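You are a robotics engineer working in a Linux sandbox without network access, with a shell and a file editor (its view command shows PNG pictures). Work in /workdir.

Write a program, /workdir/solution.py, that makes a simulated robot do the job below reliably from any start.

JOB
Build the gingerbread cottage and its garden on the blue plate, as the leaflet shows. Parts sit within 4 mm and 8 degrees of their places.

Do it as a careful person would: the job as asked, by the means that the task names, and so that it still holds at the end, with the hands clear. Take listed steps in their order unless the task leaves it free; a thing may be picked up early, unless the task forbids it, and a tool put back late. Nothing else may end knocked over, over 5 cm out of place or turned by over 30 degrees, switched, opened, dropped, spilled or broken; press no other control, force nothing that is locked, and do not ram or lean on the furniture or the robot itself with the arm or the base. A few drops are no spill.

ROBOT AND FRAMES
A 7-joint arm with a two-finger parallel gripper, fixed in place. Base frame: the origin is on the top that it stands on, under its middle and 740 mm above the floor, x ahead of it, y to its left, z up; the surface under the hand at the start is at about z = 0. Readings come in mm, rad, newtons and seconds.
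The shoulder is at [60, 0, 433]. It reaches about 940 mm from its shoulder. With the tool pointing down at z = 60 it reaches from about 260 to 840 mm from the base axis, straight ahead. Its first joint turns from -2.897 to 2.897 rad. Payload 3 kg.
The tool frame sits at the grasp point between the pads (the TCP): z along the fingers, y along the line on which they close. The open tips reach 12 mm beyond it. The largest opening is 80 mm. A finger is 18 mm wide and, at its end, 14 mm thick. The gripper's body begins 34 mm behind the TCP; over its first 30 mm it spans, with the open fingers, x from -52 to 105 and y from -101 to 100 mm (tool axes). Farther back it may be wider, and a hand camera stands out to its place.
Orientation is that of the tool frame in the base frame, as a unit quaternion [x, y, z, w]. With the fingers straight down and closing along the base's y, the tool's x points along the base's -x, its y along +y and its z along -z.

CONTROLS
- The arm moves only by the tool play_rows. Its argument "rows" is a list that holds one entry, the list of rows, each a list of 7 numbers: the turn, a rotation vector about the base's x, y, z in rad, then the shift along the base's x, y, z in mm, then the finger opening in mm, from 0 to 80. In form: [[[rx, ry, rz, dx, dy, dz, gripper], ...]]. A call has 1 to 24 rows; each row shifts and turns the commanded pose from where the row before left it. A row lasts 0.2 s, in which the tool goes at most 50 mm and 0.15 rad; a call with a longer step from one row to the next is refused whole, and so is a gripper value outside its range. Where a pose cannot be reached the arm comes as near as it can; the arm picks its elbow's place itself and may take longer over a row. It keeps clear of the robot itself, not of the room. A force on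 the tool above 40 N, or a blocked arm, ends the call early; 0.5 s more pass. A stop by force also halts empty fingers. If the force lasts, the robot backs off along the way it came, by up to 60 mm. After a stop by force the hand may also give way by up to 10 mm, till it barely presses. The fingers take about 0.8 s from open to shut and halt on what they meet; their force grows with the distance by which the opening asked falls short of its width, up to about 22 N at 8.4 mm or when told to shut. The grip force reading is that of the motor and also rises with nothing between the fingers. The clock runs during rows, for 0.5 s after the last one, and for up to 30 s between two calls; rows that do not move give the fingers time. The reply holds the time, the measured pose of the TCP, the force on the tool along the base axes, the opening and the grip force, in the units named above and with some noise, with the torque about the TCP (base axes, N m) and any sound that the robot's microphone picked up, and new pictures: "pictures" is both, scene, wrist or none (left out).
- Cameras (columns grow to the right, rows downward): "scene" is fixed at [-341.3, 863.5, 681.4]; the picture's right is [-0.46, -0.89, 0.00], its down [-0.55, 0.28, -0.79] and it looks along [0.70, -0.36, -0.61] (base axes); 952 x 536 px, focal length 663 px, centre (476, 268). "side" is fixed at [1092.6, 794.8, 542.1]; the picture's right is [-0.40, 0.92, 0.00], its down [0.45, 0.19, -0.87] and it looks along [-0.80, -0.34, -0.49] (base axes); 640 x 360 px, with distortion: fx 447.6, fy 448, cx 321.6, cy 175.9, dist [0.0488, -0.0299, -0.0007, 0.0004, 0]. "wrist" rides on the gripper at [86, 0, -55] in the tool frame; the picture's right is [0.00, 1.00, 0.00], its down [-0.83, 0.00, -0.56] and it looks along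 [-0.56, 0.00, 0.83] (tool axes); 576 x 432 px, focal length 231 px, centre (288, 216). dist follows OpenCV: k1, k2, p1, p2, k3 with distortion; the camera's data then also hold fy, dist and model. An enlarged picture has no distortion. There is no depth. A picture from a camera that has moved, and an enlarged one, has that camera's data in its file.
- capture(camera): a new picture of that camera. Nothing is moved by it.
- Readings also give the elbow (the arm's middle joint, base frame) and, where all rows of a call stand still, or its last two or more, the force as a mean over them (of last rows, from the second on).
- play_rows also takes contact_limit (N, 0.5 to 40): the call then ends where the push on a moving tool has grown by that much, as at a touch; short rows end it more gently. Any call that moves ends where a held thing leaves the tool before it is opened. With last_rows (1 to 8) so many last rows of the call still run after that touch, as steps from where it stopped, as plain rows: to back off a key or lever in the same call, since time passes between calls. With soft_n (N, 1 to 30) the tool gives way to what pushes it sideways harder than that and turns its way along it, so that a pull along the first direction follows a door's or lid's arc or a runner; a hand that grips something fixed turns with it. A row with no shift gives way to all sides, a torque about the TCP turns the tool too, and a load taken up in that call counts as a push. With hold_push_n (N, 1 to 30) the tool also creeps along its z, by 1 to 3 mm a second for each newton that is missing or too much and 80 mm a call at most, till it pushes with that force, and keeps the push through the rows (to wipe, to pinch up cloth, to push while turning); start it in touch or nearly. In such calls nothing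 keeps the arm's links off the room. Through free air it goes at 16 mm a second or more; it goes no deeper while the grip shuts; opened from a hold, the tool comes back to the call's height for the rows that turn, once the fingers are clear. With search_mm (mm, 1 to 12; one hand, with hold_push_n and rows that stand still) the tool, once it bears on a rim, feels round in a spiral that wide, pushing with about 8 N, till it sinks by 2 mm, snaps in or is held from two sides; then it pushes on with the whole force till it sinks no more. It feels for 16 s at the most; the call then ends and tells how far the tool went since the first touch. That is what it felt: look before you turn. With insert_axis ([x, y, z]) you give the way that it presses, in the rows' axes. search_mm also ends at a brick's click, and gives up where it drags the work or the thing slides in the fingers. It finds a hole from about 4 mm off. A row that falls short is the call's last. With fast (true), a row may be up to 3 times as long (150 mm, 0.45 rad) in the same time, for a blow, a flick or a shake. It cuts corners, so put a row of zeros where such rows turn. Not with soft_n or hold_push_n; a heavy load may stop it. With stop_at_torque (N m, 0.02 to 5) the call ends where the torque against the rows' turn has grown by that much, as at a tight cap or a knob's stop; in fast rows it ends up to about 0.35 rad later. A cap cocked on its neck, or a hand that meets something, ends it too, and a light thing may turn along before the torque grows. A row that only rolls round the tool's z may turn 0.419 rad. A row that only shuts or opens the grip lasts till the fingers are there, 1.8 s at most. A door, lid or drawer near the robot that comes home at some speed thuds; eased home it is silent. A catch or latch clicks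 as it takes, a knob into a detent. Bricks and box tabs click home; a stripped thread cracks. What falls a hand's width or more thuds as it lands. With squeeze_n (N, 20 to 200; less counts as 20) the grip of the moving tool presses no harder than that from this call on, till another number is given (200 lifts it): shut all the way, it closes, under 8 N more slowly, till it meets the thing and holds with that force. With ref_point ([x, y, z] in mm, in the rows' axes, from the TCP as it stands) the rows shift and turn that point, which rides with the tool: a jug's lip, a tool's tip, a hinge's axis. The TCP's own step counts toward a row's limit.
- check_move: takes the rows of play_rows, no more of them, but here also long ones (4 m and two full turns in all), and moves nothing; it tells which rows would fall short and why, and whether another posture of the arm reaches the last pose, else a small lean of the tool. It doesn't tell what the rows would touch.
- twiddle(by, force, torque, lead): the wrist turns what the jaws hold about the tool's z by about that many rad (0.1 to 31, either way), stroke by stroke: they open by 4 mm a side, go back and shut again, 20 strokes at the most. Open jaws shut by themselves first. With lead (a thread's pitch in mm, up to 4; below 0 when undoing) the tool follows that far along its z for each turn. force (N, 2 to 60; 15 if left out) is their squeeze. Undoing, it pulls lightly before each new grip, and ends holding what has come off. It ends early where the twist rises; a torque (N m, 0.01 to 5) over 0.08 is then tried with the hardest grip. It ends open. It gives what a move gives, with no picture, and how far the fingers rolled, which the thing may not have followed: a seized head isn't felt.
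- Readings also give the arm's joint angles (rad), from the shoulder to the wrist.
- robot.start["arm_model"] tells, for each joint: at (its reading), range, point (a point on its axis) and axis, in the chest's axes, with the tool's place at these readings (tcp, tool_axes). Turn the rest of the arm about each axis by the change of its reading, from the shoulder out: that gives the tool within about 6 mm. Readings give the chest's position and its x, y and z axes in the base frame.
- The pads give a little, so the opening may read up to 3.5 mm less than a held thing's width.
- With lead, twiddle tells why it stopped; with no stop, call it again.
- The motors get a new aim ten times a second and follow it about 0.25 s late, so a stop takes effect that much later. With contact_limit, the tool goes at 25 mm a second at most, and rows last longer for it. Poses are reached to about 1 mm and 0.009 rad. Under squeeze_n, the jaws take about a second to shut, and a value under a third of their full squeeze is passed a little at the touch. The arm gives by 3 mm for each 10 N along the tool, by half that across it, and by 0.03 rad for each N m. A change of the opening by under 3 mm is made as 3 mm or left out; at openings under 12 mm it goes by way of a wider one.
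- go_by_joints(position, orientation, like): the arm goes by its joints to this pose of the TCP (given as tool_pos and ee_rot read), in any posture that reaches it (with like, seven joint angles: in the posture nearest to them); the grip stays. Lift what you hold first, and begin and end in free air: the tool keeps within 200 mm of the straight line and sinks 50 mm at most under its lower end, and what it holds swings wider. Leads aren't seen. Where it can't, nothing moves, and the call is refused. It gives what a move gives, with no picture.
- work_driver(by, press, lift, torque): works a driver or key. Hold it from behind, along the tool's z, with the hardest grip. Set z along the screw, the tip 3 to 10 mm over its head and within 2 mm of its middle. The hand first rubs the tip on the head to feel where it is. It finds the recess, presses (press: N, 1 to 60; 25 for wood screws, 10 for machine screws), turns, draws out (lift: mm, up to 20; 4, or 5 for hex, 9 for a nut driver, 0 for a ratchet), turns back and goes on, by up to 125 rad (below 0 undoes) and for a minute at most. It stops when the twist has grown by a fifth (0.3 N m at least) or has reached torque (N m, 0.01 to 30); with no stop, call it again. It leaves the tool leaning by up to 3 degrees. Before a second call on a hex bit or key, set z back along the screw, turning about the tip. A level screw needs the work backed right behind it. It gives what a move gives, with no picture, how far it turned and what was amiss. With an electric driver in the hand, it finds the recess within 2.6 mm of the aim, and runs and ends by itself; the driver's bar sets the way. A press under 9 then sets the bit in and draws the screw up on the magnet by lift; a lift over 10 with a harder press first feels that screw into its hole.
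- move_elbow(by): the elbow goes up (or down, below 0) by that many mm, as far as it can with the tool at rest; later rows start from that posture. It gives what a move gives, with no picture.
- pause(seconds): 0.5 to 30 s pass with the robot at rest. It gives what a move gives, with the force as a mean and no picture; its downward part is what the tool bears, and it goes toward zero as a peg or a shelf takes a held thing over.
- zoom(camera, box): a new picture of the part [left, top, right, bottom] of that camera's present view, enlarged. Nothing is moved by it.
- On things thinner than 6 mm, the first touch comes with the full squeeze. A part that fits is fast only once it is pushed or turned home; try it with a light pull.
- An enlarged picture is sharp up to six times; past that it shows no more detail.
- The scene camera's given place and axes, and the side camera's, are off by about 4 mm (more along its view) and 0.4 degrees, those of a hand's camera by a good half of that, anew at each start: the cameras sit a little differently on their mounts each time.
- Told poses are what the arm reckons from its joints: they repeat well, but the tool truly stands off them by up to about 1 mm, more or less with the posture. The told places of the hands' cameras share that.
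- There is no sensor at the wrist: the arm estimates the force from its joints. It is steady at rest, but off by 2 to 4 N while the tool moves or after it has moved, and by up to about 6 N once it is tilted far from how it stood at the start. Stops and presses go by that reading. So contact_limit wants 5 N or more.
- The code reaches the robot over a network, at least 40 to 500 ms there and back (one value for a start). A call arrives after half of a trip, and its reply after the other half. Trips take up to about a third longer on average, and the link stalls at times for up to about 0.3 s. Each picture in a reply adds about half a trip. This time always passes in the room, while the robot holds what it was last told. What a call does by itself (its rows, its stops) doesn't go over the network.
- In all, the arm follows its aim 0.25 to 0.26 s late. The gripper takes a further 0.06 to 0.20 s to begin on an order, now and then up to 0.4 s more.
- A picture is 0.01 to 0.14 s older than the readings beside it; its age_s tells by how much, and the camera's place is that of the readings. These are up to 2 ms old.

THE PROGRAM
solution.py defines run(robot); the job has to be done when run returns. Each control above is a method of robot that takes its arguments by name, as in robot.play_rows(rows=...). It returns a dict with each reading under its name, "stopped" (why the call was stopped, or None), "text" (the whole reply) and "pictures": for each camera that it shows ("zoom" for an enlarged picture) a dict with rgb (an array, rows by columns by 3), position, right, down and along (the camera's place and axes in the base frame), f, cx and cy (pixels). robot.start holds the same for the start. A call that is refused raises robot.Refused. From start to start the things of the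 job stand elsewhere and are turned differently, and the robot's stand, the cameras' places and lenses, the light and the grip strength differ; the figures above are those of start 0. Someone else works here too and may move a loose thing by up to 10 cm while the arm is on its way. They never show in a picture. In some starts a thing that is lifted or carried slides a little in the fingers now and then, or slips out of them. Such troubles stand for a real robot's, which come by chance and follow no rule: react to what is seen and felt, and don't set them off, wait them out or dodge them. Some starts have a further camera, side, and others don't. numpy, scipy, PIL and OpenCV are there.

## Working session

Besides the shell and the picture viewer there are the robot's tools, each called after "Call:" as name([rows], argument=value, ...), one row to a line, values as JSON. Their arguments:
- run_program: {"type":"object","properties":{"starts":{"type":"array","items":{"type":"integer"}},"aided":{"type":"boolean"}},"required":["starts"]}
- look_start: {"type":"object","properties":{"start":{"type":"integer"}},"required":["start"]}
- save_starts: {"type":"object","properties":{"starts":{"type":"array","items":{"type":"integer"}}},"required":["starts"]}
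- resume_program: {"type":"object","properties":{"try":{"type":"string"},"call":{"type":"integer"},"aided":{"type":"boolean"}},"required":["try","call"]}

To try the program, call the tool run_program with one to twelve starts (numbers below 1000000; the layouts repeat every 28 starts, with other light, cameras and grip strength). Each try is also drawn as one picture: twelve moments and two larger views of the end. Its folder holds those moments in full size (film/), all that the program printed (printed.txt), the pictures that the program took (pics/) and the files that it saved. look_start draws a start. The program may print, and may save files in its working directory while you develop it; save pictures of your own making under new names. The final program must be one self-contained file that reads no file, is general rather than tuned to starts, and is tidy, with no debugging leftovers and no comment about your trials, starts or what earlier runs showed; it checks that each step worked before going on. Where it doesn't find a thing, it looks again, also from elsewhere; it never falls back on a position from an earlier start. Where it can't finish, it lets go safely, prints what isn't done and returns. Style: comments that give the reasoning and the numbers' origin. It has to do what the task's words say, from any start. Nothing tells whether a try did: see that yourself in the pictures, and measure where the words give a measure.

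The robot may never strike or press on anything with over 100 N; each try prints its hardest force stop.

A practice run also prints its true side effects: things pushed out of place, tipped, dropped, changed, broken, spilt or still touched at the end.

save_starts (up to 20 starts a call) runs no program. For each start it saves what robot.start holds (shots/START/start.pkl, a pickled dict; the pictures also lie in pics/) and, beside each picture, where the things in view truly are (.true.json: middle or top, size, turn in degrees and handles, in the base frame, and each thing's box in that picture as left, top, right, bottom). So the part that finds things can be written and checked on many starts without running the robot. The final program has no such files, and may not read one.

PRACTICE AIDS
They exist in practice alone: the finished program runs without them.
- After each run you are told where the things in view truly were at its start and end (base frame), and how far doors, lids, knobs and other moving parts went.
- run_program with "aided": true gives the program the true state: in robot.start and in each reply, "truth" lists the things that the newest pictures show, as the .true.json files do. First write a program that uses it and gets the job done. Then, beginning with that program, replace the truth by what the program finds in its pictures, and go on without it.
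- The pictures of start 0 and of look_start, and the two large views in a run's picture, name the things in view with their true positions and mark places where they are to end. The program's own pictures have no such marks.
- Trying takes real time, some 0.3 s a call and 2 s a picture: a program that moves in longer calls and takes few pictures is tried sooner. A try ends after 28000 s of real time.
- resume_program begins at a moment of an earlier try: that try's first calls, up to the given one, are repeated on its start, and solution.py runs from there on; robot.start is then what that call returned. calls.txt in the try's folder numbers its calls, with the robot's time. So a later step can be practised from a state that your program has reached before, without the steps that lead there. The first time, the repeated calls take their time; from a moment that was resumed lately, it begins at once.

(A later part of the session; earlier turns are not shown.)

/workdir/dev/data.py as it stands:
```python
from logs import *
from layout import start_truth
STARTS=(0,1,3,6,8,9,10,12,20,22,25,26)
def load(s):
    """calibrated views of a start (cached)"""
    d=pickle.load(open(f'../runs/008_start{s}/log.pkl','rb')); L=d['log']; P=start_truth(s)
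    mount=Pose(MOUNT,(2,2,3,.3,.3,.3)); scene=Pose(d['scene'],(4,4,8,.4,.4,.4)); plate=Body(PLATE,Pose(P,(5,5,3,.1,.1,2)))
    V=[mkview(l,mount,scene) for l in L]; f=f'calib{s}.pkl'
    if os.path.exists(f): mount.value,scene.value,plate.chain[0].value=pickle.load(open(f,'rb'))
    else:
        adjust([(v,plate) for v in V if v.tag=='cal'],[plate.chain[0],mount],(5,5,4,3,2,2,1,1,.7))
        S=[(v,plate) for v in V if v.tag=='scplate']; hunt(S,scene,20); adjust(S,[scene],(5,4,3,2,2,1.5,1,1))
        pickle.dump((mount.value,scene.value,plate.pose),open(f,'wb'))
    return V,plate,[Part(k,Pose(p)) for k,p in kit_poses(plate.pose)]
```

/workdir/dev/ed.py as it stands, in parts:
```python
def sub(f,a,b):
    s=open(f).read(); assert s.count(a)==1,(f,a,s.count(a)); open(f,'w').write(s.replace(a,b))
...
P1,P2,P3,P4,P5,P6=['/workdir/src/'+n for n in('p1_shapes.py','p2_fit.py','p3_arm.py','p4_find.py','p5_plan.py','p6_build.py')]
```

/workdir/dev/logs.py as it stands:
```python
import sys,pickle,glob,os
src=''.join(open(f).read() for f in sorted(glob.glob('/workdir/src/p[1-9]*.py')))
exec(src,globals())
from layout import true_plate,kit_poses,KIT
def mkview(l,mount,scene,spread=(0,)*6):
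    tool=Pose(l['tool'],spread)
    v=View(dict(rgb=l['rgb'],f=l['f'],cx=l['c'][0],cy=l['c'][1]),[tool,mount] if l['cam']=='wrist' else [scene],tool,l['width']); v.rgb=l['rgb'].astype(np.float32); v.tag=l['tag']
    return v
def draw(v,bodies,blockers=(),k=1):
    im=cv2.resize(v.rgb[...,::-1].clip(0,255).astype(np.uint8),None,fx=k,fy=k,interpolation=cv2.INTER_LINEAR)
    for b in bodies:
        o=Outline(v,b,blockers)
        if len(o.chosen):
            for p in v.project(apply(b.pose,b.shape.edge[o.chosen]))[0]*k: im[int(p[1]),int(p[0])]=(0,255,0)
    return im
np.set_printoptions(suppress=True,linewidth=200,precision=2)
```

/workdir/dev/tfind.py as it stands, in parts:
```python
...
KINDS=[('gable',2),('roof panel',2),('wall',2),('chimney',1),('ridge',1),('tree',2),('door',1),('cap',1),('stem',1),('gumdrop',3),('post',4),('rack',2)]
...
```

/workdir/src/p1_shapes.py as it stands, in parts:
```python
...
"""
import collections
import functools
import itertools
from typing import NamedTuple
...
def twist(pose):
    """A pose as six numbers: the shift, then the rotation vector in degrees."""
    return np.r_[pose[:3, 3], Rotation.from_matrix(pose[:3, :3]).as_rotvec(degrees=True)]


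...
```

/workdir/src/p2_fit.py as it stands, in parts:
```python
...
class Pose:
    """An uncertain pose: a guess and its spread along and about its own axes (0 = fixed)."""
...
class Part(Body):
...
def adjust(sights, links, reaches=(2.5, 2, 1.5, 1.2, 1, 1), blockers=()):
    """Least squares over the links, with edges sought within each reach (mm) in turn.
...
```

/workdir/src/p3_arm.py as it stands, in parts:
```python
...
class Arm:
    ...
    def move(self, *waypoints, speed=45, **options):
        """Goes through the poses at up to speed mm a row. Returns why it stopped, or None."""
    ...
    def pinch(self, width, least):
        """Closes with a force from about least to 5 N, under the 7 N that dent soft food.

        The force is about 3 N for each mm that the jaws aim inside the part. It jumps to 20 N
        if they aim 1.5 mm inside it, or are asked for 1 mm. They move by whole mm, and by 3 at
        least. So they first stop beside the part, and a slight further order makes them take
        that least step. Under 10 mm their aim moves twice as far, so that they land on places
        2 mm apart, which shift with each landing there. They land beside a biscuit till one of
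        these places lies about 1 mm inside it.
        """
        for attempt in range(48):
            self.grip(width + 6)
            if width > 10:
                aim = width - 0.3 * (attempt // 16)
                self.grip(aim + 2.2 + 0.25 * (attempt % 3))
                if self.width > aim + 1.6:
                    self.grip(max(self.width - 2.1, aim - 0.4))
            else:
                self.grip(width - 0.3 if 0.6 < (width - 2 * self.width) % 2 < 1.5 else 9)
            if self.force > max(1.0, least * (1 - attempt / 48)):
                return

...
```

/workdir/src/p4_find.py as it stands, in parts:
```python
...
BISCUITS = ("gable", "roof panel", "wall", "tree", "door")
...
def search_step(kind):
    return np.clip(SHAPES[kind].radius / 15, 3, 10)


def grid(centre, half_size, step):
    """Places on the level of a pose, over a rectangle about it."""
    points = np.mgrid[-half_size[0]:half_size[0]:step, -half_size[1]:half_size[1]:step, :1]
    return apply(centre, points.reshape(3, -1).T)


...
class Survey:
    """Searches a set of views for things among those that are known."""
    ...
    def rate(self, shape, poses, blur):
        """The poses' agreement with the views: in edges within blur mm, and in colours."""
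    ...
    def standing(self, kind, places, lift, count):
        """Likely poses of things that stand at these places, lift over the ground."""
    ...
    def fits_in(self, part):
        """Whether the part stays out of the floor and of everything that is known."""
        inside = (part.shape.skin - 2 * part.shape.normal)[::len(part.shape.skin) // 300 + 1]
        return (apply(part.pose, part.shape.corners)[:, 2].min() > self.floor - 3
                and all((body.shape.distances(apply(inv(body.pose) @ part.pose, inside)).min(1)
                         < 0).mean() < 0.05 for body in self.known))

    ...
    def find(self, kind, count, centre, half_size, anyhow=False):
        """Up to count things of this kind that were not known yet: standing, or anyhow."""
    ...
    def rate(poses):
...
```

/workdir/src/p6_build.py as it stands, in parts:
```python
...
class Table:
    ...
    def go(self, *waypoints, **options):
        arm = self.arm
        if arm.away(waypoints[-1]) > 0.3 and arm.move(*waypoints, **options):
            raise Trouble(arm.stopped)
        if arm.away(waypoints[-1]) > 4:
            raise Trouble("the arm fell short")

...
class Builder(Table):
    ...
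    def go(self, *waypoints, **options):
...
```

```bash
cd /workdir; sed -n 1,290p src/p6*.py
```

```text
# ---------------------------------------------------------------------------------------------
# Keeping track of the things on the table.

MAT_TOP = 8            # over the table, which the task puts at about z = 0
MAT_Y, MAT_HALF = -15, (440, 190)  # the mat in the plate's frame, with 10 to spare
LEAFLET_TOP = 285      # the leaflet stands behind the mat, and only the high views pass it
SEATED = (3.2, 6.5)    # the task's 4 mm and 8 degrees, less the error of measuring them


class Trouble(Exception):
    """Something did not go as it should."""


def loose_part(kind, pose):
    """A part whose first link has level axes, so that its height and tilt can be held fast."""
    if not PERIODS[kind] and pose[2, 2] < 0.9:  # a round part is spun till its x is level
        pose = pose @ turn("z", heading(pose[2]) + 90)
    level = shift(*apply(pose, SHAPES[kind].middle))
    return Part(kind, Pose(level), Pose(inv(level) @ pose))


class Table:
    """Knows where the plate and the parts are, and moves the arm among them."""

    def __init__(self, robot):
        self.arm = Arm(robot)
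        self.stand, self.plate = Body(STAND), Part("plate", Pose(np.eye(4)))
        self.loose, self.built = [], {}  # built parts are kept under their steps

    @property
    def things(self):
        return [self.stand, self.plate, *self.loose, *self.built.values()]

    @property
    def floor(self):
        return self.plate.pose[2, 3] - PLATE_THICKNESS

    def base(self, step):
        return next((part for part in self.built.values() if part.kind == step.base), self.plate)

    def room(self, without=None):
        bodies = [thing for thing in self.things if thing is not without]
        return Room(self.arm, bodies + [Body(LEAFLET, *self.plate.chain)], self.floor)

    def missing(self, kind):
        needed = 2 if kind == "rack" else sum(step.kind == kind for step in STEPS)
        return needed - sum(part.kind == kind for part in self.things[2:])

    def raised(self, pose):
        """This pose, or one over it at which the hand and the wrist pass over any part."""
        points = apply(pose, np.vstack([HAND.corners, box((-9, 9), (-55, 55), [12])]))
        lowest = min(*points[:, 2], self.arm.wrist(pose, self.arm.high_elbow(pose))[2] - 100)
        return shift(0, 0, max(0, self.plate.pose[2, 3] + TALLEST + 15 - lowest)) @ pose

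    def go(self, *waypoints, **options):
        arm = self.arm
        if arm.away(waypoints[-1]) > 0.3 and arm.move(*waypoints, **options):
            raise Trouble(arm.stopped)
        if arm.away(waypoints[-1]) > 4:
            raise Trouble("the arm fell short")

    def go_home(self):
        """Goes up and over the plate, and sorts the arm out if it has wound itself up."""
        arm, middle = self.arm, self.plate.pose[:3, 3]
        # At this yaw the last joint is in the middle of its range.
        home = shift(*middle[:2], HOME_HEIGHT) @ turn("z", arm.bearing(middle) + 45) @ DOWN
        if arm.away(home) > 4 and arm.move(self.raised(arm.pose), home):
            raise Trouble(arm.stopped)
        if arm.away(home) > 4 or np.abs(arm.angles[[2, 4]]).max() > 0.6:
            if arm.away(self.raised(arm.pose)) > 10:
                raise Trouble("the arm cannot rise")
            arm.untwine(home)

    def find_plate(self):
        """Seeks the plate from high up, all round the robot, and confirms it from over it."""
        arm = self.arm
        self.go(at_height(arm.pose, max(arm.pose[2, 3], LEAFLET_TOP + 95)))
        first, places = arm.pose, grid(np.eye(4), (900, 900), search_step("plate"))
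        for swing in (0, 35, -35, -90, 90):
            if swing:
                arm.move(shift(*arm.shoulder) @ turn("z", swing) @ shift(*-arm.shoulder) @ first)
            survey = Survey([arm.look("scene"), arm.look("wrist")], MAT_TOP, [self.stand])
            for rough in survey.standing("plate", places, 0, 2):
                middle, corners = rough[:3, 3], apply(rough, PLATE.corners)
                above = viewpoint(middle, arm.bearing(middle) - 60, LEAFLET_TOP + 115)
                if not arm.reaches(above) or arm.move(above):
                    continue
                scene = arm.look("scene", corners, 40)
                survey = Survey([arm.look("wrist", corners, 50)], MAT_TOP, [])
                for plate in survey.find("plate", 1, rough, (60, 60)):
                    self.plate.chain[0].value = plate.pose
                    if self.calibrate() > 0.6:
                        sights = [(scene, self.plate)]
                        hunt(sights, arm.scene, 25)
                        adjust(sights, [arm.scene], (5, 4, 3, 2, 2, 1.5, 1, 1))
                        return
        raise Trouble("the plate was not found")

    def calibrate(self):
        """Fits the plate and the wrist camera to views from several sides and of the fingers."""
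        arm, plate = self.arm, self.plate
        middle, corners = plate.pose[:3, 3], apply(plate.pose, PLATE.corners)
        views = []
        for yaw, *station in [(-60, 230, 0.5, 0), (-60, 200, -0.1, 25), (30, 200, 0.1, 0),
                              (120, 230, 0.9, -20), (170, 230, 0.2, 0)]:
            arm.move(viewpoint(middle, arm.bearing(middle) + yaw, *station))
            views.append(arm.look("wrist", corners, 0))
        sights = [(view, plate) for view in views]
        links = [plate.chain[0].loosen(5, 5, 3, 0.1, 0.1, 2), arm.mount]
        links += [view.tool.loosen(0.3, 0.3, 0.3, 0.02, 0.02, 0.02) for view in views]
        adjust(sights, links, (5, 5, 4, 3, 2, 2))
        # The plate alone cannot tell how far along the tool the camera sits; the fingers can.
        fingers = []
        for opening, sides in ((80, [(40, 55), (-55, -40)]), (30, [(-30, 30)])):
            arm.grip(opening)
            for side in sides:
                view = arm.look("wrist", apply(arm.pose, box((-9, 9), side, (-8, 12))), 6)
                fingers += [(view, finger) for finger in view.fingers]
        spread, arm.mount.spread = arm.mount.spread, np.array([1.0, 2, 3, 0, 0, 0])
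        hunt(fingers, arm.mount, 5)
        adjust(fingers, [arm.mount], (1.5, 1, 1))
        arm.mount.spread = spread
        match = adjust(sights + fingers, links, (3, 2, 1.5, 1, 1, 0.7))
        # From now on the plate may seem to move only by the arm's own error.
        plate.chain[0].loosen(1, 1, 0.5, 0.05, 0.05, 0.3)
        return match

    def follow_plate(self):
        """Seeks the plate about its last place, and tells whether someone has moved it."""
        link, views = self.plate.chain[0], [self.arm.look("wrist"), self.arm.look("scene")]
        for plate in Survey(views, self.floor, []).find("plate", 1, link.value, (120, 120)):
            if norm(twist(inv(link.value) @ plate.pose)) > 5:
                link.value = link.guess = plate.pose
                return True
        return False

    def views_of(self, centre, half_size, yaws):
        """Views of an area from the wrist at these yaws off the arm's bearing, and the scene's."""
        arm, middle, views = self.arm, centre[:3, 3], []
        area = apply(centre, box(*np.outer(half_size, (-1, 1)), (0, 40)))
        self.go(self.raised(arm.pose))
        for yaw in yaws:
            poses = [viewpoint(middle, arm.bearing(middle) + yaw, 320, slant)
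                     for slant in (0.45, 0.1, 0.8)]
            pose = next((pose for pose in poses if arm.reaches(pose)), None)
            if pose is not None and not arm.move(pose):
                views.append(arm.look("wrist", area, 0))
        return views + [arm.look("scene", area, 30)]

    def file(self, kind, pose):
        """Notes a measured part as built if it sits in an open seat, and else as loose."""
        for step in STEPS:
            base = self.base(step)
            if step.kind == kind and step not in self.built and base.kind == step.base:
                on_base = inv(base.pose) @ pose
                if np.less(misfit(kind, inv(step.seat) @ on_base), SEATED).all():
                    self.built[step] = Part(kind, *base.chain, Pose(on_base))
                    return
        self.loose.append(loose_part(kind, pose))

    def forget(self, part):
        self.loose = [other for other in self.loose if other is not part]
        self.built = {step: other for step, other in self.built.items() if other is not part}

    def remeasure(self, part, views):
        """Measures a known part. A loose one can only have moved on the level."""
        spin = 3 * bool(PERIODS[part.kind] or part.pose[2, 2] < 0.9)
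        if part in self.loose:
            link, reach = part.chain[0].loosen(4, 4, 0.4, 0.2, 0.2, spin), (8, 8, 0, 0, 0, 2 * spin)
        else:  # in its slot a part can lean by 10 degrees
            link, reach = part.chain[-1].loosen(1.5, 1.5, 1.5, 2, 2, spin), (5, 5, 8, 11, 11, spin)
        return measure(views, part, link, reach, self.things)

    def review(self, views):
        """Files anew the parts that these views show well, and forgets those that have gone."""
        # Each view may be off by the arm's own error.
        links = [view.slack.loosen(0.5, 0.5, 0, 0, 0, 0) for view in views] + self.plate.chain
        if adjust([(view, self.plate) for view in views], links, blockers=self.things) < 0.45:
            self.follow_plate()
        for part in self.things[2:]:
            lines = outlines([(view, part) for view in views], self.things)
            if sum(len(line.chosen) for line in lines) > 0.8 * len(part.shape.edge):
                match = self.remeasure(part, views)
                self.forget(part)
                if not match < 0.5:
                    self.file(part.kind, part.pose)

    def seek(self, views, centre, half_size, anyhow):
        """Adds the missing parts that the views show, large ones first, and then the racks."""
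        survey, found = Survey(views, self.floor, self.things), []
        for kind in sorted(GRIPS, key=lambda kind: -SHAPES[kind].radius) + ["rack"]:
            if self.missing(kind):
                found += survey.find(kind, self.missing(kind), centre, half_size,
                                     anyhow and kind != "rack")
        racks_known = sum(body.shape is RACK for body in survey.known) == 2
        for part in found:
            self.file(part.kind, (survey.settle(part) if racks_known else part).pose)

    def survey_mat(self, swing, anyhow):
        """Looks at the mat's left, middle and right, each from three sides."""
        views, yaws = [], [swing + yaw for yaw in (60, 0, -60)]
        for x in (-280, 0, 280):
            views += self.views_of(self.plate.pose @ shift(x, -25, 0), (150, 165), yaws)
            yaws.reverse()
        self.seek(views, self.plate.pose @ shift(0, MAT_Y, 0), MAT_HALF, anyhow)
        # The parts stand far apart and at several heights, which fixes the scene camera well.
        sights = [(view, thing) for view in views for thing in self.things[1:]
                  if self.arm.scene in view.camera]
        adjust(sights, [self.arm.scene], (3, 2, 1.5, 1, 1), self.things)

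    def survey_spot(self, place):
        """Checks what stands about a place, and seeks there whatever is missing."""
        self.go_home()
        centre = shift(*place[:2], self.floor)
        views = self.views_of(centre, (130, 130), (70, 10, -50))
        self.review(views[:-1])
        self.seek(views, centre, (150, 150), anyhow=True)

    def find_parts(self):
        """Surveys the mat, each time from other sides, till no part is missing."""
        for swing, anyhow in ((0, len(self.things) > 2), (25, True), (-25, True)):
            if any(map(self.missing, GRIPS)):
                self.go_home()
                self.survey_mat(swing, anyhow)


# ---------------------------------------------------------------------------------------------
# Building.

class Load:
    """A held part: its grip, and its slide in the fingers since the grasp."""

    def __init__(self, kind, grip, slide):
        self.kind, self.grip = kind, grip
        self.slide = Pose(slide, (2, 0.3, 2, 1, 3, 1))  # the pads leave it free in their plane

    def part(self, tool):
        return Part(self.kind, tool, self.slide, Pose(inv(self.grip.pose)))

    @property
    def grasp(self):
        """The tool's pose in the part's frame."""
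        return self.grip.pose @ inv(self.slide.value)


class Builder(Table):
    def __init__(self, robot):
        super().__init__(robot)
        self.load, self.random = None, np.random.default_rng(0)
        self.trail = []   # the poses by which the hand came down among the things
        self.spot = None  # where the last thing was done

    def holds(self):
        return self.load and self.arm.force > 0.5 and self.arm.width > self.load.grip.width - 3.5

    def go(self, *waypoints, **options):
        for _ in range(4):
            try:
                return super().go(*waypoints, **options)
            except Trouble as trouble:
                # A light grip can be taken for a lost one, and then the move goes on.
                if not ("left the tool" in str(trouble) and self.holds()):
                    raise
                waypoints = waypoints[np.argmin([self.arm.away(pose) for pose in waypoints]):]
        raise Trouble("the grip is unsure")

    def go_in(self, pose, speed):
        """Goes on among the things, ready to stop at a touch."""
        self.trail.append(self.arm.pose)
        self.go(pose, speed=speed, contact_limit=10)

    def go_back(self):
        while self.trail:
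            self.arm.move(self.trail.pop(), speed=15)

    # -- Choosing -------------------------------------------------------------------------------

    def rests(self, kind, turned, room, near):
        """Steps that stand a part, turned like this, on free spots of the mat near a place."""
        shape = SHAPES[kind]
        turned = frame(turned[:3, :3]) @ shift(*-shape.middle)
        turned = shift(0, 0, -PLATE_THICKNESS - apply(turned, shape.corners)[:, 2].min()) @ turned
        rated = []
        for x, y, yaw, luck in self.random.uniform((-390, -165, 0, 0), (390, 135, 360, 300), (600, 4)):
            rest = shift(x, y, 0) @ turn("z", yaw) @ turned
            pose = self.plate.pose @ rest
            if (350 < norm((pose[:3, 3] - self.arm.shoulder)[:2]) < 680  # the arm works freely there
                    and room.relief.under(apply(pose, shape.edge)).max() < self.floor + 1):
```

```bash
cd /workdir; sed -n 290,540p src/p6*.py
```

```text
                    and room.relief.under(apply(pose, shape.edge)).max() < self.floor + 1):
                rated.append((norm(pose[:3, 3] - near) + luck, rest))
        for _, rest in sorted(rated, key=lambda pair: pair[0])[:80]:
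            # An upright part has to be left where the usual grip can take it.
            if rest[2, 2] < 0.99 or room.grasps(Part(kind, *self.plate.chain, Pose(rest)), GRIPS[kind][0]):
                yield Step(kind, rest, [[shift(0, 0, 15) @ rest, rest]])

    def plans(self, part, goal, room, grasps):
        """The ways to take the part to the goal, best first, as grip, grasp, goal and route."""
        rated, base = [], self.base(goal).pose
        for grip, picks in grasps:
            routes = room.routes(goal, base, grip.pose, slack(part.kind, grip)) if picks else []
            for (pick_cost, grasp), (route_cost, route) in itertools.product(picks, routes):
                cost = (grip.cost + pick_cost + route_cost
                        + swing(part.pose @ grasp, base @ route[0] @ grip.pose))
                rated.append((cost, grip, grasp, goal, route))
        return [plan[1:] for plan in sorted(rated, key=lambda plan: plan[0])]

    def options(self, part, step):
        """Plans that take the part to its seat, or else to a rest that brings it nearer."""
        room = self.room(without=part)
        grasps = [(grip, room.grasps(part, grip)) for grip in GRIPS[part.kind]]
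        plans = self.plans(part, step, room, grasps)
        yield from plans[:4] + plans[4::len(plans) // 10 + 1]
        for turned in stances(part.kind):
            plans = (plan for rest in self.rests(part.kind, turned, room, part.pose[:3, 3])
                     for plan in self.plans(part, rest, room, grasps)[:2])
            yield from itertools.islice(plans, 10)

    def delivery(self, goal, route, grasp):
        """The tool's main poses on the way down a route and away from it."""
        first, last = (self.base(goal).pose @ route[k] @ grasp for k in (0, -1))
        back = last @ shift(0, 0, -RETREAT)
        return shift(0, 0, 90) @ first, first, last, back, self.raised(back)

    def choose(self, step):
        """A part and a plan for it that the robot confirms it can carry out."""
        arm, parts = self.arm, [part for part in self.loose if part.kind == step.kind]
        # One that has fallen on the plate comes first, and else the one nearest to the robot.
        parts.sort(key=lambda part: norm((part.pose[:3, 3] - arm.shoulder)[:2])
                   * (np.abs((inv(self.plate.pose) @ part.pose)[:2, 3]) > PLATE_HALF).any())
        for part in parts:
            for grip, grasp, goal, route in self.options(part, step):
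                pick = part.pose @ grasp
                hover = pick @ shift(0, 0, -HOVER)
                if arm.reaches(self.raised(hover), hover, pick, shift(0, 0, 90) @ pick,
                               *self.delivery(goal, route, grip.pose)):
                    return part, grip, grasp, goal, route
        raise Trouble("none can be reached" if parts else "none was found")

    def reroute(self, goal, room):
        """The best way to the goal for the part as it now sits in the fingers, or None."""
        load, base = self.load, self.base(goal).pose
        rated = room.routes(goal, base, load.grasp, slack(load.kind, load.grip))
        rated.sort(key=lambda pair: pair[0] + swing(self.arm.pose, base @ pair[1][0] @ load.grasp))
        return next((route for _, route in rated[:4]
                     if self.arm.reaches(*self.delivery(goal, route, load.grasp))), None)

    # -- Picking and placing --------------------------------------------------------------------

    def measure_loose(self, part):
        """Measures a loose part from where the hand is. Returns how well it matched."""
        return self.remeasure(part, [self.arm.look("wrist", apply(part.pose, part.shape.corners), 14)])

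    def pick(self, part, grip, grasp):
        arm, self.spot = self.arm, part.pose[:3, 3]
        arm.opening = wide(grip)
        self.go(self.raised(part.pose @ grasp @ shift(0, 0, -HOVER)))
        arm.raise_elbow()
        self.trail.append(arm.pose)
        self.go(part.pose @ grasp @ shift(0, 0, -HOVER))
        # The part is measured at each stage, as it can be moved till the last moment.
        for back, speed in ((25, 15), (0, 5), (None, 0)):
            if not self.measure_loose(part) > 0.5:
                self.forget(part)
                raise Trouble("it is not where it was")
            if speed:
                self.go_in(part.pose @ grasp @ shift(0, 0, -back), speed)
        # The pads centre and square the part; what is left is a slide in their plane.
        slide = twist(inv(arm.pose) @ part.pose @ grasp) * (bool(PERIODS[part.kind]), 0, 1, 0, 1, 0)
        if part.kind == "post":  # only the hard sweets bear the jaws' 20 N
            arm.grip(0, squeeze=20)
        else:
            arm.pinch(grip.width, 2.5 if part.kind in HEAVY else 1.5)
        if arm.heard_crash or arm.force < 1 or not grip.width - 3.5 < arm.width < grip.width + 3:
            arm.grip(wide(grip))
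            raise Trouble("the fingers did not close on it")
        self.forget(part)
        self.load, self.trail = Load(part.kind, grip, untwist(slide)), []
        self.go(shift(0, 0, 20) @ arm.pose, speed=10)

    def measure_site(self, goal, part=None):
        """Measures the goal's base, and the given or else the held part. Returns its match."""
        arm, base = self.arm, self.base(goal)
        corners = apply((part or self.load.part(Pose(arm.pose))).pose, SHAPES[goal.kind].corners)
        site = np.vstack([corners, apply(base.pose @ goal.seat, box((-30, 30), (-30, 30), [0]))])
        wide_view, close = arm.look("wrist", site, 25), arm.look("wrist", corners, 10)
        scene = arm.look("scene", site, 20)
        body = part or self.load.part(close.tool)
        links = [self.plate.chain[0], scene.slack.loosen(1.5, 1.5, 0, 0, 0, 0)]
        if base is not self.plate:
            links.append(base.chain[-1].loosen(0.5, 0.5, 0.3, 0.3, 0.2, 0.3))
        sights = [(view, thing) for view in (wide_view, scene) for thing in {self.plate, base}]
        self.site_match = adjust(sights, links, blockers=self.things + [body])
        if self.site_match < 0.45 and self.follow_plate():
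            raise Trouble("the plate has been moved")
        scene.slack.loosen(*np.hypot(scene.slack.doubt[:2], 0.7), 0, 0, 0, 0)
        if part:
            return self.remeasure(part, [close, scene])
        # The grasp tells the part's place better than these views do, unless it has slid.
        return measure([close, scene], body, self.load.slide, (12, 0, 26, 0, 24, 0), self.things, 3)

    def watch_load(self, goal, route):
        """Measures the load. If that has slid, the hand takes it back to where it should be."""
        arm, load, before = self.arm, self.load, self.load.grasp
        match = self.measure_site(goal)
        if match < 0.4 and goal in STEPS:
            raise Trouble("it is not seen in the fingers")
        if norm(twist(inv(before) @ load.grasp)) > 2:
            tools = [self.base(goal).pose @ pose @ load.grasp for pose in route]
            if self.room().cost(tools, slack(load.kind, load.grip)) == np.inf:
                raise Trouble("it has slid too far in the fingers")
            self.go(arm.pose @ inv(before) @ load.grasp, speed=10)
        return match

    def carry(self, end):
        """Takes the load to over a tool pose, low enough that a slip would do it little harm."""
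        arm, load = self.arm, self.load
        points = apply(inv(load.grasp), SHAPES[load.kind].edge)
        self.go(*self.room().over([arm.pose] + arm.path(arm.pose, end, 20), points), speed=25)

    def place(self, goal, route):
        """Takes the held part along the route, lets it go and measures where it is."""
        arm, load, base = self.arm, self.load, self.base(goal)
        self.carry(base.pose @ route[0] @ load.grasp)
        self.spot = (base.pose @ goal.seat)[:3, 3]
        for pose in route[:-1]:
            self.watch_load(goal, route)
            self.go_in(base.pose @ pose @ load.grasp, speed=10)
        match = self.watch_load(goal, route)
        entry, release = (base.pose @ pose @ load.grasp for pose in route[-2:])
        if norm((entry - arm.pose)[:2, 3]) > 1.5:
            self.go(entry)
        self.trail.append(entry)
        arm.move(release, speed=2.5, contact_limit=10)
        # A pinched part that catches on something gives way in the fingers, which only shows.
        upset = self.measure_site(goal) < min(match - 0.2, 0.6)
        short = (load.part(Pose(arm.pose)).pose - base.pose @ route[-1])[2, 3]
        if not self.holds() or upset or short > 3.5:
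            raise Trouble("it did not go in")
        self.let_go()
        self.go(arm.pose @ shift(0, 0, -RETREAT), speed=12)
        part = Part(load.kind, *base.chain, Pose(goal.seat))
        if self.measure_site(goal, part) < 0.5:
            raise Trouble("it is not where it was put")
        self.file(part.kind, part.pose)

    def let_go(self):
        self.arm.grip(slack(self.load.kind, self.load.grip))
        self.load, self.trail = None, []

    def put_aside(self):
        """Stands the held part on the mat, so that it can be taken anew."""
        kind, room = self.load.kind, self.room()
        pose = self.load.part(Pose(self.arm.pose)).pose
        for turned in (*stances(kind), pose):  # at worst just as it is held
            for rest in itertools.islice(self.rests(kind, turned, room, pose[:3, 3]), 25):
                route = self.reroute(rest, room)
                if route:
                    return self.place(rest, route)
        raise Trouble("there is no room for it")

    def advance(self, step):
        """Takes a part to the step's seat, or to a rest on the way. Tells if all went smoothly."""
        self.go_home()
        part, grip, grasp, goal, route = self.choose(step)
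        self.pick(part, grip, grasp)
        for attempt in range(3):
            try:
                self.place(goal, route)
                return attempt == 0
            except Trouble as trouble:
                if not self.holds():
                    raise
                self.report(step, trouble)
                self.go_back()
                route = self.reroute(goal, self.room())
                if not route:
                    break
        self.put_aside()
        return False

    def free_hand(self):
        """Comes back out from among the things, with nothing in the fingers."""
        if self.load and not self.holds():
            self.spot, self.load = self.arm.pose[:3, 3], None
            self.arm.grip(self.arm.opening + 8)
        self.go_back()
        if self.load:
            self.put_aside()

    def recover(self):
        """Frees the hand, and looks for whatever is no longer where it was thought to be."""
        self.free_hand()
        self.survey_spot(self.plate.pose[:3, 3] if self.spot is None else self.spot)
        self.find_parts()

    def report(self, step, trouble):
        print(f"{step.kind}: {trouble}")

    def open_steps(self):
        return [step for step in STEPS if step not in self.built]

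    def build(self):
        """Takes the first open step each time, so a part that has been upset is put right."""
        tries, troubled = collections.Counter(), False
        while self.open_steps() or troubled:
            step = (self.open_steps() or STEPS[-1:])[0]
            tries[step] += 1
            if self.arm.heard_crash:
                raise Trouble("a part was heard to break")
            if tries[step] > 14:
                raise Trouble(f"the {step.kind} cannot be put in its place")
            try:
                if troubled:
                    self.recover()
                else:
                    smooth = self.advance(step)
                    # The whole is checked after a hitch, before the roof covers it, and at the end.
                    if not smooth or step in self.built and self.open_steps() in (STEPS[4:], []):
                        self.survey_spot(self.plate.pose[:3, 3])
                troubled = False
            except (Trouble, self.arm.robot.Refused) as trouble:
                self.report(step, trouble)
                troubled = True

    def leave(self):
        """Ends with the hand empty and clear of everything."""
        try:
            self.free_hand()
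        except Trouble:
            if self.holds():  # it is let go from just over whatever is under it
                points = apply(inv(self.load.grasp), SHAPES[self.load.kind].edge)
                self.arm.move(*self.room().over([at_height(self.arm.pose, 0)], points), speed=15)
                self.let_go()
        self.go_home()
```

```bash
cd /workdir; for s in 1 5 3 25; do echo == $s; grep ' pinch' runs/036_start$s/log.txt | cut -c1-420; done; ls dev; cat dev/ed.py dev/lg.sh
```

```text
== 1
113  168  pinch 50 8.0/2.2 9.9 8.0/1.1 9.9 8.0/0.5 9.9 9.9 8.0/1.2 9.9 9.9 8.0/0.8 9.9 9.9 8.0/1.2 9.9 9.9 8.0/1.3 9.9 8.0/1.3 9.9 9.9 8.0/1.2 9.9 9.9 8.0/1.5
214  292  pinch 74 9.9 8.0/0.4 9.9 9.9 8.0/0.9 9.9 9.9 8.0/1.4 9.9 8.0/1.0 9.9 9.9 8.0/0.7 9.9 9.9 8.0/0.4 9.9 9.9 8.0/0.9 9.9 8.0/1.1 9.9 9.9 8.0/0.8 9.9 9.9 8.0/1.0 9.9 8.0/1.0 9.9 9.9 8.0/0.9 9.9 8.0/0.8 9.9 9.9 8.0/1.1
304  402  pinch 62 9.9 9.9 9.9 9.9 8.0/1.2 9.9 9.9 8.0/0.8 9.9 8.0/0.5 9.9 9.9 8.0/1.3 9.9 8.0/0.9 9.9 9.9 8.0/1.0 9.9 8.0/0.5 9.9 9.9 8.0/0.8 9.9 8.0/0.6 9.9 9.9 8.0/0.9 9.9 9.9 8.0/1.4
438  559  pinch 94 9.9 9.9 9.9 8.0/0.7 9.9 8.0/0.6 9.9 9.9 8.0/1.4 9.9 8.0/1.2 9.9 9.9 8.0/1.3 9.9 8.0/0.4 9.9 9.9 8.0/0.5 9.9 8.0/0.6 9.9 9.9 8.0/0.9 9.9 8.0/0.4 9.9 9.9 8.0/1.0 9.9 8.0/0.9 9.9 9.9 8.0/0.9 9.9 8.0/0.9 9.9 9.9 8.0/0.9 9.9 8.0/0.4 9.9 9.9 8.0/0.7 9.9 9.9 8.0/1.5
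532  667  pinch 42 9.9 8.0 9.9 9.9 8.0/0.8 9.9 9.9 8.0/0.8 9.9 8.0/1.0 9.9 9.9 8.0/1.1 9.9 8.0/0.9 9.9 9.9 8.0/0.6 9.9 9.9 8.0/1.8
614  768  pinch 54 9.9 9.9 9.9 9.9 9.9 8.0/1.4 9.9 8.0/0.5 9.9 9.9 8.0/1.0 9.9 8.0/1.0 9.9 9.9 8.0/0.5 9.9 9.9 8.0 9.9 9.9 8.0/0.7 9.9 8.0/0.5 9.9 9.9 8.0/1.2
645  801  pinch 3 17.9 14.1 11.8/2.8
677  836  pinch 5 18.6 22.8 19.8 17.9/2.2
708  869  pinch 3 22.8 19.8 17.5/2.6
739  903  pinch 3 22.4 19.8 17.5/2.8
782  950  pinch 15 19.8/2.3 25.8 21.7 19.8/2.4
822  998  pinch 12 30.0 36.1 31.9 30.0/1.8
878 1063  pinch 24 9.9 8.0/1.2 9.9 9.9 9.9 9.9 9.9 9.9 9.9 9.9 9.9 8.0/1.2
925 1119  pinch 20 9.9 9.9 9.9 9.9 9.9 9.9 9.9 9.9 9.9 8.0/2.0
1074 1319  pinch 3 25.1 21.3 19.4/2.9
1104 1356  pinch 3 41.4 37.2 35.3/2.4
== 5
 97  148  pinch 34 7.9/2.3 9.7 7.9/0.9 9.9 9.9 9.7 7.9/0.9 9.9 9.7 7.9/1.2 9.9 9.7 7.9/1.1 9.9 9.9 9.5 7.9/1.7
182  250  pinch 58 9.9 9.7 7.9/1.3 9.9 9.7 7.9/0.9 9.9 9.7 7.9/1.3 9.9 9.7 7.9/0.9 9.9 9.9 9.7 7.9/1.7 9.9 9.7 7.9/1.5 9.9 9.7 7.9/1.3 9.9 9.7 7.9/1.2 9.9 9.9 9.7 7.9/1.5
240  320  pinch 30 9.9 9.9 9.9 9.7 7.9/1.2 9.9 9.7 7.9/2.0 9.9 9.7 7.9/1.1 9.9 9.9 9.5 7.9/2.3
300  384  pinch 20 9.9 9.7 7.9/1.8 9.9 9.7 7.9/1.3 9.9 9.9 9.5 7.9/2.2
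== 3
 67  122  pinch 4 9.4 7.8/3.4
110  179  pinch 16 9.7 7.8/1.3 9.9 9.7 7.8/1.9 9.7 9.4 7.8/2.8
143  223  pinch 6 9.7 9.4 7.8/3.2
202  297  pinch 20 9.7 9.2 8.5 7.8/1.9 9.9 9.7 7.8/1.8 9.9 9.4 7.8/2.7
258  367  pinch 6 9.7 9.4 7.8/2.9
292  414  pinch 6 9.7 9.4 7.8/3.5
323  454  pinch 3 17.7 13.8 11.7/2.6
353  492  pinch 3 22.8 18.9 17.5/4.6
406  571  pinch 3 23.5 19.3 17.5/3.2
437  610  pinch 3 23.5 19.6 17.7/3.3
467  646  pinch 3 25.5 21.6 19.6/2.7
507  702  pinch 12 29.9 36.1 32.0 29.9/2.5
545  752  pinch 6 9.9 9.4 8.1/2.7
596  825  pinch 24 9.9 9.9 9.9 9.9 9.9 9.9 9.9 9.7 9.4 8.7 9.7 8.1/2.1
744 1051  pinch 3 25.5 21.4 19.3/3.0
774 1095  pinch 3 41.4/0.4 37.5 35.2/1.9
== 25
 67  124  pinch 4 8.5 7.8/3.2
108  181  pinch 14 9.5 7.8/2.1 9.9 7.8/1.7 9.9 9.5 7.8/2.9
178  269  pinch 14 9.9 7.8/2.0 9.9 7.8/1.9 9.9 9.5 7.8/2.8
236  343  pinch 18 9.5 7.8/2.1 9.9 7.8/1.2 9.9 7.8/1.4 9.9 9.5 7.8/2.8
296  421  pinch 10 9.9 7.8/1.8 9.9 9.5 7.8/2.9
334  474  pinch 10 9.9 7.8/1.9 9.9 9.5 7.8/2.3
364  515  pinch 3 18.0 13.9 11.9/3.0
394  553  pinch 3 22.8 19.7 17.3/3.0
426  595  pinch 3 23.5 19.4 17.3/3.5
458  635  pinch 3 23.5 19.4 17.3/3.9
488  673  pinch 3 25.5 21.4 19.4/4.0
519  718  pinch 3 36.4 32.3 29.9/2.1
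556  769  pinch 6 9.9 9.9 8.2/2.4
601  833  pinch 18 9.9 9.9 9.9 9.9 9.9 9.9 9.9 9.9 8.2/1.7
749 1068  pinch 3 25.5 21.4 19.0/3.2
779 1111  pinch 3 41.1 37.4 35.0/2.9
a.jpg
a.png
b.jpg
b.png
c.png
cal.py
cal0.pkl
cal1.pkl
cal3.pkl
cal6.pkl
cal8.pkl
calib0.pkl
calib1.pkl
calib10.pkl
calib12.pkl
calib20.pkl
calib22.pkl
calib25.pkl
calib26.pkl
calib3.pkl
calib6.pkl
calib8.pkl
calib9.pkl
cands.pkl
cands.py
col.py
col2.py
d.png
data.py
e.png
e1.py
ed.py
eval.pkl
exp_frag.py
exp_g2.py
exp_grip.py
exp_ridge.py
exp_slip.py
explib.py
f2.py
f3.py
f4.py
f5.py
f6.py
f7.py
fitplate.py
harness.py
held_old.py
jumps.py
l7.pkl
layout.py
lg.sh
logs.py
mfit.py
mfit2.py
mont.py
o1
o2
ov.py
ov0.jpg
ov1.jpg
plan.txt
plate18.pkl
plate18b.pkl
prog1.py
prog2.py
prog3.py
prog4.py
rack.py
rack2.py
rec.py
rel.py
sc14.pkl
score.py
show.py
show2.py
sk.py
t.py
t2.py
tcal.py
teval.py
tfind.py
theld_old.py
tleaf.py
tools.py
tplan.py
tplate.py
def sub(f,a,b):
    s=open(f).read(); assert s.count(a)==1,(f,a,s.count(a)); open(f,'w').write(s.replace(a,b))
def between(f,a,b,new):
    s=open(f).read(); i=s.index(a); j=s.index(b,i) if b else len(s); open(f,'w').write(s[:i]+new+s[j:])
P1,P2,P3,P4,P5,P6=['/workdir/src/'+n for n in('p1_shapes.py','p2_fit.py','p3_arm.py','p4_find.py','p5_plan.py','p6_build.py')]
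#!/bin/bash
# lg.sh run from to
sed -n "/$2/,/${3:-END}/p" runs/$1/log.txt | grep -v 'loose 0.[89]\|loose 1.0' | sed 's/plate \[[^]]*\] //; s/{[^}]*} //; s/ force \[.*//; s/  */ /g; s/stopped in row/row/; s/; the commanded.*//' | cut -c1-${4:-130}
```

```bash
cd /workdir; cat > dev/tpinch.py <<'E'
import numpy as np
r=np.random.default_rng(0)
def sim(lo,hi,least,W=8.0):
    q=r.choice([0.2,0.24,0.3,0.38,0.4]); off=r.uniform(0,q)*0; w=W+r.uniform(-0.2,0.05); k=r.uniform(2.2,3.6); sg=r.uniform(0.03,0.12)
    pos=22-abs(r.normal(0,0.03))
    for a in range(48):
        pos=pos+round(W+6-pos)+r.normal(-0.01,0.01)
        rd=round((pos+r.normal(0,sg))/q)*q
        ask=W-0.3 if lo<(W-2*rd)%2<hi else 9
        land=2*pos+2*round((ask-2*pos)/2)
        if land<w:
            f=k*(w-land); pos=w-f*0.01
            if f>max(1,least*(1-a/48)): return a+1,f
        else: pos=land
    return 48,0
for W,least in((8,2.5),(8.2,1.5)):
  for lo,hi in((0.6,1.5),(0.7,1.55),(0.8,1.65),(0.85,1.7),(0.9,1.75),(0.8,1.9)):
    R=np.array([sim(lo,hi,least,W) for _ in range(3000)])
    print(W,lo,hi,'n',np.percentile(R[:,0],[50,90,99]),'f',np.percentile(R[:,1],[0,1,10,50,100]).round(1))
E
python3 dev/tpinch.py
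```

```text
8 0.6 1.5 n [12.   26.   37.01] f [0.  1.1 1.5 2.4 4.7]
8 0.7 1.55 n [ 8. 18. 28.] f [1.  1.4 2.  2.7 4.7]
8 0.8 1.65 n [ 7. 16. 27.] f [0.  1.9 2.3 2.9 4.8]
8 0.85 1.7 n [ 7. 16. 28.] f [1.3 1.9 2.3 2.9 4.7]
8 0.9 1.75 n [ 7. 16. 28.] f [1.5 1.9 2.3 2.9 4.7]
8 0.8 1.9 n [ 8. 20. 48.] f [0.  0.  2.3 2.9 4.7]
8.2 0.6 1.5 n [ 5. 10. 23.] f [0.  1.3 1.5 2.3 4.7]
8.2 0.7 1.55 n [ 5.  9. 17.] f [1.  1.3 1.6 2.4 4.6]
8.2 0.8 1.65 n [ 5.    9.   18.01] f [1.  1.3 1.6 2.4 4.5]
8.2 0.85 1.7 n [ 5. 11. 23.] f [1.  1.4 1.8 2.7 4.7]
8.2 0.9 1.75 n [ 5. 11. 23.] f [1.  1.4 1.8 2.7 4.7]
8.2 0.8 1.9 n [ 5. 10. 18.] f [1.  1.4 1.6 2.4 4.7]
```

```bash
cd /workdir; export OMP_NUM_THREADS=1; cat > dev/t.py <<'E'
from ed import *
sub(P3,"if 0.6 < (width - 2 * self.width) % 2 < 1.5 else 9","if 0.85 < (width - 2 * self.width) % 2 < 1.7 else 9")
sub(P6,"""        arm.move(release, speed=2.5, contact_limit=10)
""","""        with contextlib.suppress(Trouble):  # it may well touch down a little early
            self.go(release, speed=2.5, contact_limit=10)
""")
sub(P1,"import collections\n","import collections\nimport contextlib\n")
E
cd dev; python3 t.py; cat tfind.py; cat sk.py; cat tplan.py
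```

```text
from data import *
import time
from multiprocessing import Pool
KINDS=[('gable',2),('roof panel',2),('wall',2),('chimney',1),('ridge',1),('tree',2),('door',1),('cap',1),('stem',1),('gumdrop',3),('post',4),('rack',2)]
def job(s):
    V,plate,parts=load(s); P=plate.pose; plate.kind='plate'; t0=time.time(); out=[]
    parts+=[Part('rack',Pose(P@shift(x,20,-8))) for x in(-235,235)]
    S=Survey([v for v in V if v.tag in('survey','scsurvey','high')],P[2,3]-8,[plate])
    for kind,n in KINDS:
        R=S.find(kind,n,P,(470,250),ANY and kind!='rack'); d=[min((norm((p.pose-q.pose)[:3,3])) for q in parts if q.kind==kind) for p in R]
        if len(R)<n or max(d)>3: out.append((kind,np.round(d,1).tolist(),[round(p.pose[2,2],2) for p in R]))
    return s,'%.0fs'%(time.time()-t0),out
ANY=int(sys.argv[1])
if __name__=='__main__':
    with Pool(2) as p:
        for r in p.imap(job,list(map(int,sys.argv[2:])) or STARTS): print(*r,flush=True)
from rec import *
def seekrec(f):
    d=pickle.load(open(f,'rb')); b=builder(d['st']); a=b.arm; V=[]
    for v in d['views']:
        a.pose=v['tool']; a.elbow=a.high_elbow(a.pose); tool=Pose(v['tool'])
        p=dict(rgb=cv2.imdecode(v['rgb'],1),f=v['f'],cx=v['c'][0],cy=v['c'][1])
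        w=View(p,[tool,a.mount] if v['cam']=='wrist' else [a.scene],tool,v['width'],a.limbs()); w.rgb=p['rgb'].astype(np.float32); w.raw=p['rgb']; V.append(w)
    return d,b,V
from logs import *
from layout import start_truth
import time
from multiprocessing import Pool
class R: pass
def make(s):
    r=R(); r.start=pickle.load(open(f'../shots/{s}/start.pkl','rb')); b=Builder(r); P=start_truth(s); b.arm.reaches=lambda *a:True
    b.plate.chain[0].value=P; b.loose=[loose_part(k,p) for k,p in kit_poses(P)]+[loose_part('rack',P@shift(x,20,-8)) for x in(-235,235)]
    return b
def job(s):
    b=make(s); out=[]
    for n,st in enumerate(STEPS):
        t=time.time()
        try: part,grip,grasp,goal,route=b.choose(st)
        except Trouble as e: out.append((n,'NONE')); part=[p for p in b.loose if p.kind==st.kind][0]; goal=None
        if goal:
            room=b.room(part); gi=[g is grip for g in GRIPS[st.kind]].index(True)
            gap=min(room.gap(b.base(goal).pose@p@grip.pose,slack(st.kind,grip)) for p in route)
            out.append((n,'g%d%s %.0f/%.0f'%(gi,'' if goal is st else 'REST',room.gap(part.pose@grasp,wide(grip)),gap),time.time()-t))
        b.forget(part); b.file(st.kind,b.base(st).pose@st.seat)
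    return out
if __name__=='__main__':
    with Pool(2) as p: O=p.map(job,range(28),1)
    from collections import Counter
    for n,st in enumerate(STEPS): print(n,st.kind,dict(Counter(o[n][1] for o in O)),'%.1fs'%max(o[n][-1] for o in O if len(o[n])>2))
```

```bash
cd /workdir/dev; export OMP_NUM_THREADS=1; time python3 tfind.py 0; time python3 tplan.py
```

```text
0 23s []
1 23s [('rack', [0.7, 3.9], [np.float64(1.0), np.float64(1.0)])]
3 22s []
6 23s []
8 22s []
9 23s []
10 21s []
12 21s []
20 21s []
22 21s []
25 22s [('roof panel', [0.9, 3.3], [np.float64(1.0), np.float64(1.0)]), ('rack', [0.9, 50.7], [np.float64(1.0), np.float64(1.0)])]
26 21s []
0 gable {'g0 8/8': 28} 0.2s
1 gable {'g0 8/8': 28} 0.3s
2 wall {'g0 8/4': 28} 0.2s
3 wall {'g0 8/4': 28} 0.3s
4 roof panel {'g0 8/8': 27, 'g3 3/8': 1} 0.3s
5 roof panel {'g0 8/4': 28} 0.2s
6 ridge {'g0 8/2': 28} 0.1s
7 gumdrop {'g0 5/7': 28} 0.7s
8 gumdrop {'g0 5/7': 28} 0.8s
9 gumdrop {'g0 5/7': 28} 0.8s
10 chimney {'g0 8/7': 27, 'g2 8/5': 1} 0.2s
11 door {'g0 8/3': 28} 0.2s
12 tree {'g2 8/8': 15, 'g0 8/7': 13} 0.2s
13 tree {'g0 8/7': 28} 0.2s
14 post {'g0 8/7': 28} 1.9s
15 post {'g0 8/4': 28} 1.5s
16 post {'g0 8/4': 27, 'g1 8/6': 1} 1.6s
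17 post {'g1 8/8': 10, 'g0 8/5': 11, 'g1 5/8': 2, 'g1 6/8': 4, 'g1 7/8': 1} 1.7s
18 stem {'g0 5/8': 28} 1.4s
19 cap {'g2 5/8': 28} 1.5s
real	2m13.360s
user	4m15.965s
sys	0m5.881s

real	2m43.295s
user	5m18.862s
sys	0m0.198s
```

```bash
cd /workdir/dev; export OMP_NUM_THREADS=1; cat > t.py <<'E'
from data import *
from tfind_k import KINDS
for s in (25,1):
    V,plate,parts=load(s); P=plate.pose; plate.kind='plate'
    S=Survey([v for v in V if v.tag in('survey','scsurvey','high')],P[2,3]-8,[plate])
    for kind,n in KINDS[:-1]:
        R=S.find(kind,n,P,(470,250))
        if kind in BISCUITS: print(kind,[(inv(P)@p.pose)[:3,3].round(1).tolist() for p in R])
    places=grid(P,(470,250),search_step('rack'))
    for pose in S.standing('rack',places,0,5):
        part = Part('rack', Pose(pose, (3, 3, 0.5, 0, 0, 3)))
        m=adjust([(v,part) for v in S.views],part.chain,(2.5,2,1.5,1.2,1),S.known)
        print(twist(inv(P)@pose).round(1),twist(inv(P)@part.pose).round(1),round(m,2),S.rate(part.shape,part.pose[None],0.8),S.fits_in(part))
E
grep '^KINDS' tfind.py > tfind_k.py; python3 t.py; grep -n "seek" ../runs/036_start*/log.txt | cut -c1-150 | head; cat rec.py
```

```text
gable [[-234.9, 95.2, -3.6], [-235.2, 45.1, -3.7]]
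roof panel [[234.7, 45.8, -2.8], [234.3, 96.4, -5.8]]
wall [[-234.9, -55.0, -4.2], [-235.1, -5.0, -4.0]]
tree [[200.4, -4.2, -3.1], [268.8, -4.5, -3.3]]
door [[234.5, -54.5, -2.9]]
[-236.7   19.9   -8.9   -0.    -0.2    0.8] [-235.6   20.    -8.7   -0.    -0.2    0.2] 0.82 (array([0.43]), array([0.64])) True
[234.7  26.7  -7.2  -0.   -0.2   0. ] [234.7  26.6  -7.5  -0.   -0.2  -0.1] 0.65 (array([0.39]), array([0.79])) False
[234.4  71.2  -7.2  -0.   -0.2   0.3] [234.6  70.7  -8.5  -0.   -0.2   0.1] 0.72 (array([0.35]), array([0.64])) True
[234.9   1.2  -7.2  -0.   -0.2  -0.8] [234.7   1.5  -8.4  -0.   -0.2  -0.4] 0.41 (array([0.29]), array([0.73])) True
[-235.7   35.1   -8.9   -0.    -0.2    1.1] [-235.9   35.6   -8.6   -0.    -0.2    0.8] 0.45 (array([0.3]), array([0.69])) True
gable [[-234.9, 44.9, -2.8], [-235.0, 95.0, -3.0]]
roof panel [[235.2, 45.2, -3.3], [235.2, 95.3, -3.3]]
wall [[-235.1, -5.2, -2.9], [-234.7, -55.0, -3.4]]
tree [[269.2, -4.9, -3.6], [201.1, -4.9, -3.5]]
door [[235.4, -55.1, -3.4]]
[ 235.3   20.    -8.1   -0.    -0.1 -179.7] [ 235.3   20.1   -8.6   -0.    -0.1 -179.9] 0.88 (array([0.5]), array([0.67])) True
[235.5  23.1  -8.1  -0.1   0.    0.3] [235.3  23.3  -8.5  -0.1   0.    0.2] 0.71 (array([0.42]), array([0.78])) True
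[-235.    24.8   -8.    -0.1    0.    -0.2] [-235.    23.9   -8.1   -0.1    0.    -0. ] 0.76 (array([0.4]), array([0.68])) True
[-235.7   18.4   -8.    -0.    -0.1 -177.8] [-235.6   18.8   -8.3   -0.    -0.1 -178.2] 0.67 (array([0.32]), array([0.63])) True
[-235.2   28.7   -8.    -0.    -0.1 -179.4] [-235.2   28.    -7.6   -0.    -0.1 -179.7] 0.6 (array([0.28]), array([0.62])) True
../runs/036_start1/log.txt:5: 54   62  seek 22 missing [] 63s
../runs/036_start1/log.txt:61:481  598  seek 0 missing [] 0s
../runs/036_start1/log.txt:261:1134 1392  seek 0 missing [] 0s
../runs/036_start25/log.txt:6: 54   72  seek 22 missing [] 64s
../runs/036_start25/log.txt:40:155  231  seek 0 missing [] 0s
../runs/036_start25/log.txt:72:277  389  seek 0 missing [] 0s
../runs/036_start25/log.txt:270:809 1154  seek 0 missing [] 0s
../runs/036_start3/log.txt:5: 54   71  seek 22 missing [] 62s
../runs/036_start3/log.txt:61:243  341  seek 0 missing [] 0s
../runs/036_start3/log.txt:119:394  544  seek 1 missing [] 6s ('gumdrop', [299.0, -96.0, -8.0], 'ERR [ 0. -1. -1.] tilt 0/0')
from logs import *
import time
def builder(st):
    b=Builder.__new__(Builder); b.arm=Arm.__new__(Arm); a=b.arm
    a.mount=Pose(st['mount']); a.scene=Pose(st['scene'],(4,4,8,.4,.4,.4)); a.shoulder=st['shoulder']; a.told_offset=st['off']; a.pose=st['pose']; a.width=st['width']; a.opening=st['opening']; a.aim=None
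    a.lenses={k:dict(v,rgb=np.zeros(v['rgb'],np.uint8)) for k,v in st['lenses'].items()}
    a.elbow=st.get('elbow',a.high_elbow(a.pose)); a.reaches=lambda *w:True
    b.stand=Body(STAND); b.plate=Part('plate',Pose(st['plate0'],(1,1,.5,.05,.05,.3))); b.plate.chain[0].value=st['plate']; b.loose=[loose_part(k,p) for k,p in st['loose']]; b.built={}
    for k,p in st['built']: b.built[STEPS[k]]=Part(STEPS[k].kind,*b.base(STEPS[k]).chain,Pose(p))
    b.load=None; b.random=np.random.default_rng(0); b.follow_plate=lambda:False
    if st['load']: k,g,v,gu=st['load']; b.load=Load(k,Grip(*g[:3]),gu); b.load.slide.value=v
    return b
def views_of(d,a):
    V=[]
    for p in d['pics']:
        p=dict(p,rgb=cv2.imdecode(p['rgb'],1)); wrist=p['rgb'].shape[1]/p['rgb'].shape[0]<1.5
        if wrist: a.pose=shift(*-a.told_offset)@camera_pose(p)@inv(MOUNT)
        tool=Pose(a.pose); V.append(View(p,[tool,a.mount] if wrist else [a.scene],tool,a.width,a.limbs())); V[-1].raw=p['rgb']
    return V
def rec(run,n):
    d=pickle.load(open(f'/workdir/runs/{run}/m{n:04d}.pkl','rb')); b=builder(d['st']); return d,b,views_of(d,b.arm)
def sheet(ims,n=3,size=(448,336),f='a.jpg'):
    ims=[cv2.resize(i,size,interpolation=cv2.INTER_AREA) for i in ims]; ims+=[ims[0]*0]*(-len(ims)%n)
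    cv2.imwrite(f,np.vstack([np.hstack(ims[i:i+n]) for i in range(0,len(ims),n)]),[1,88])
```

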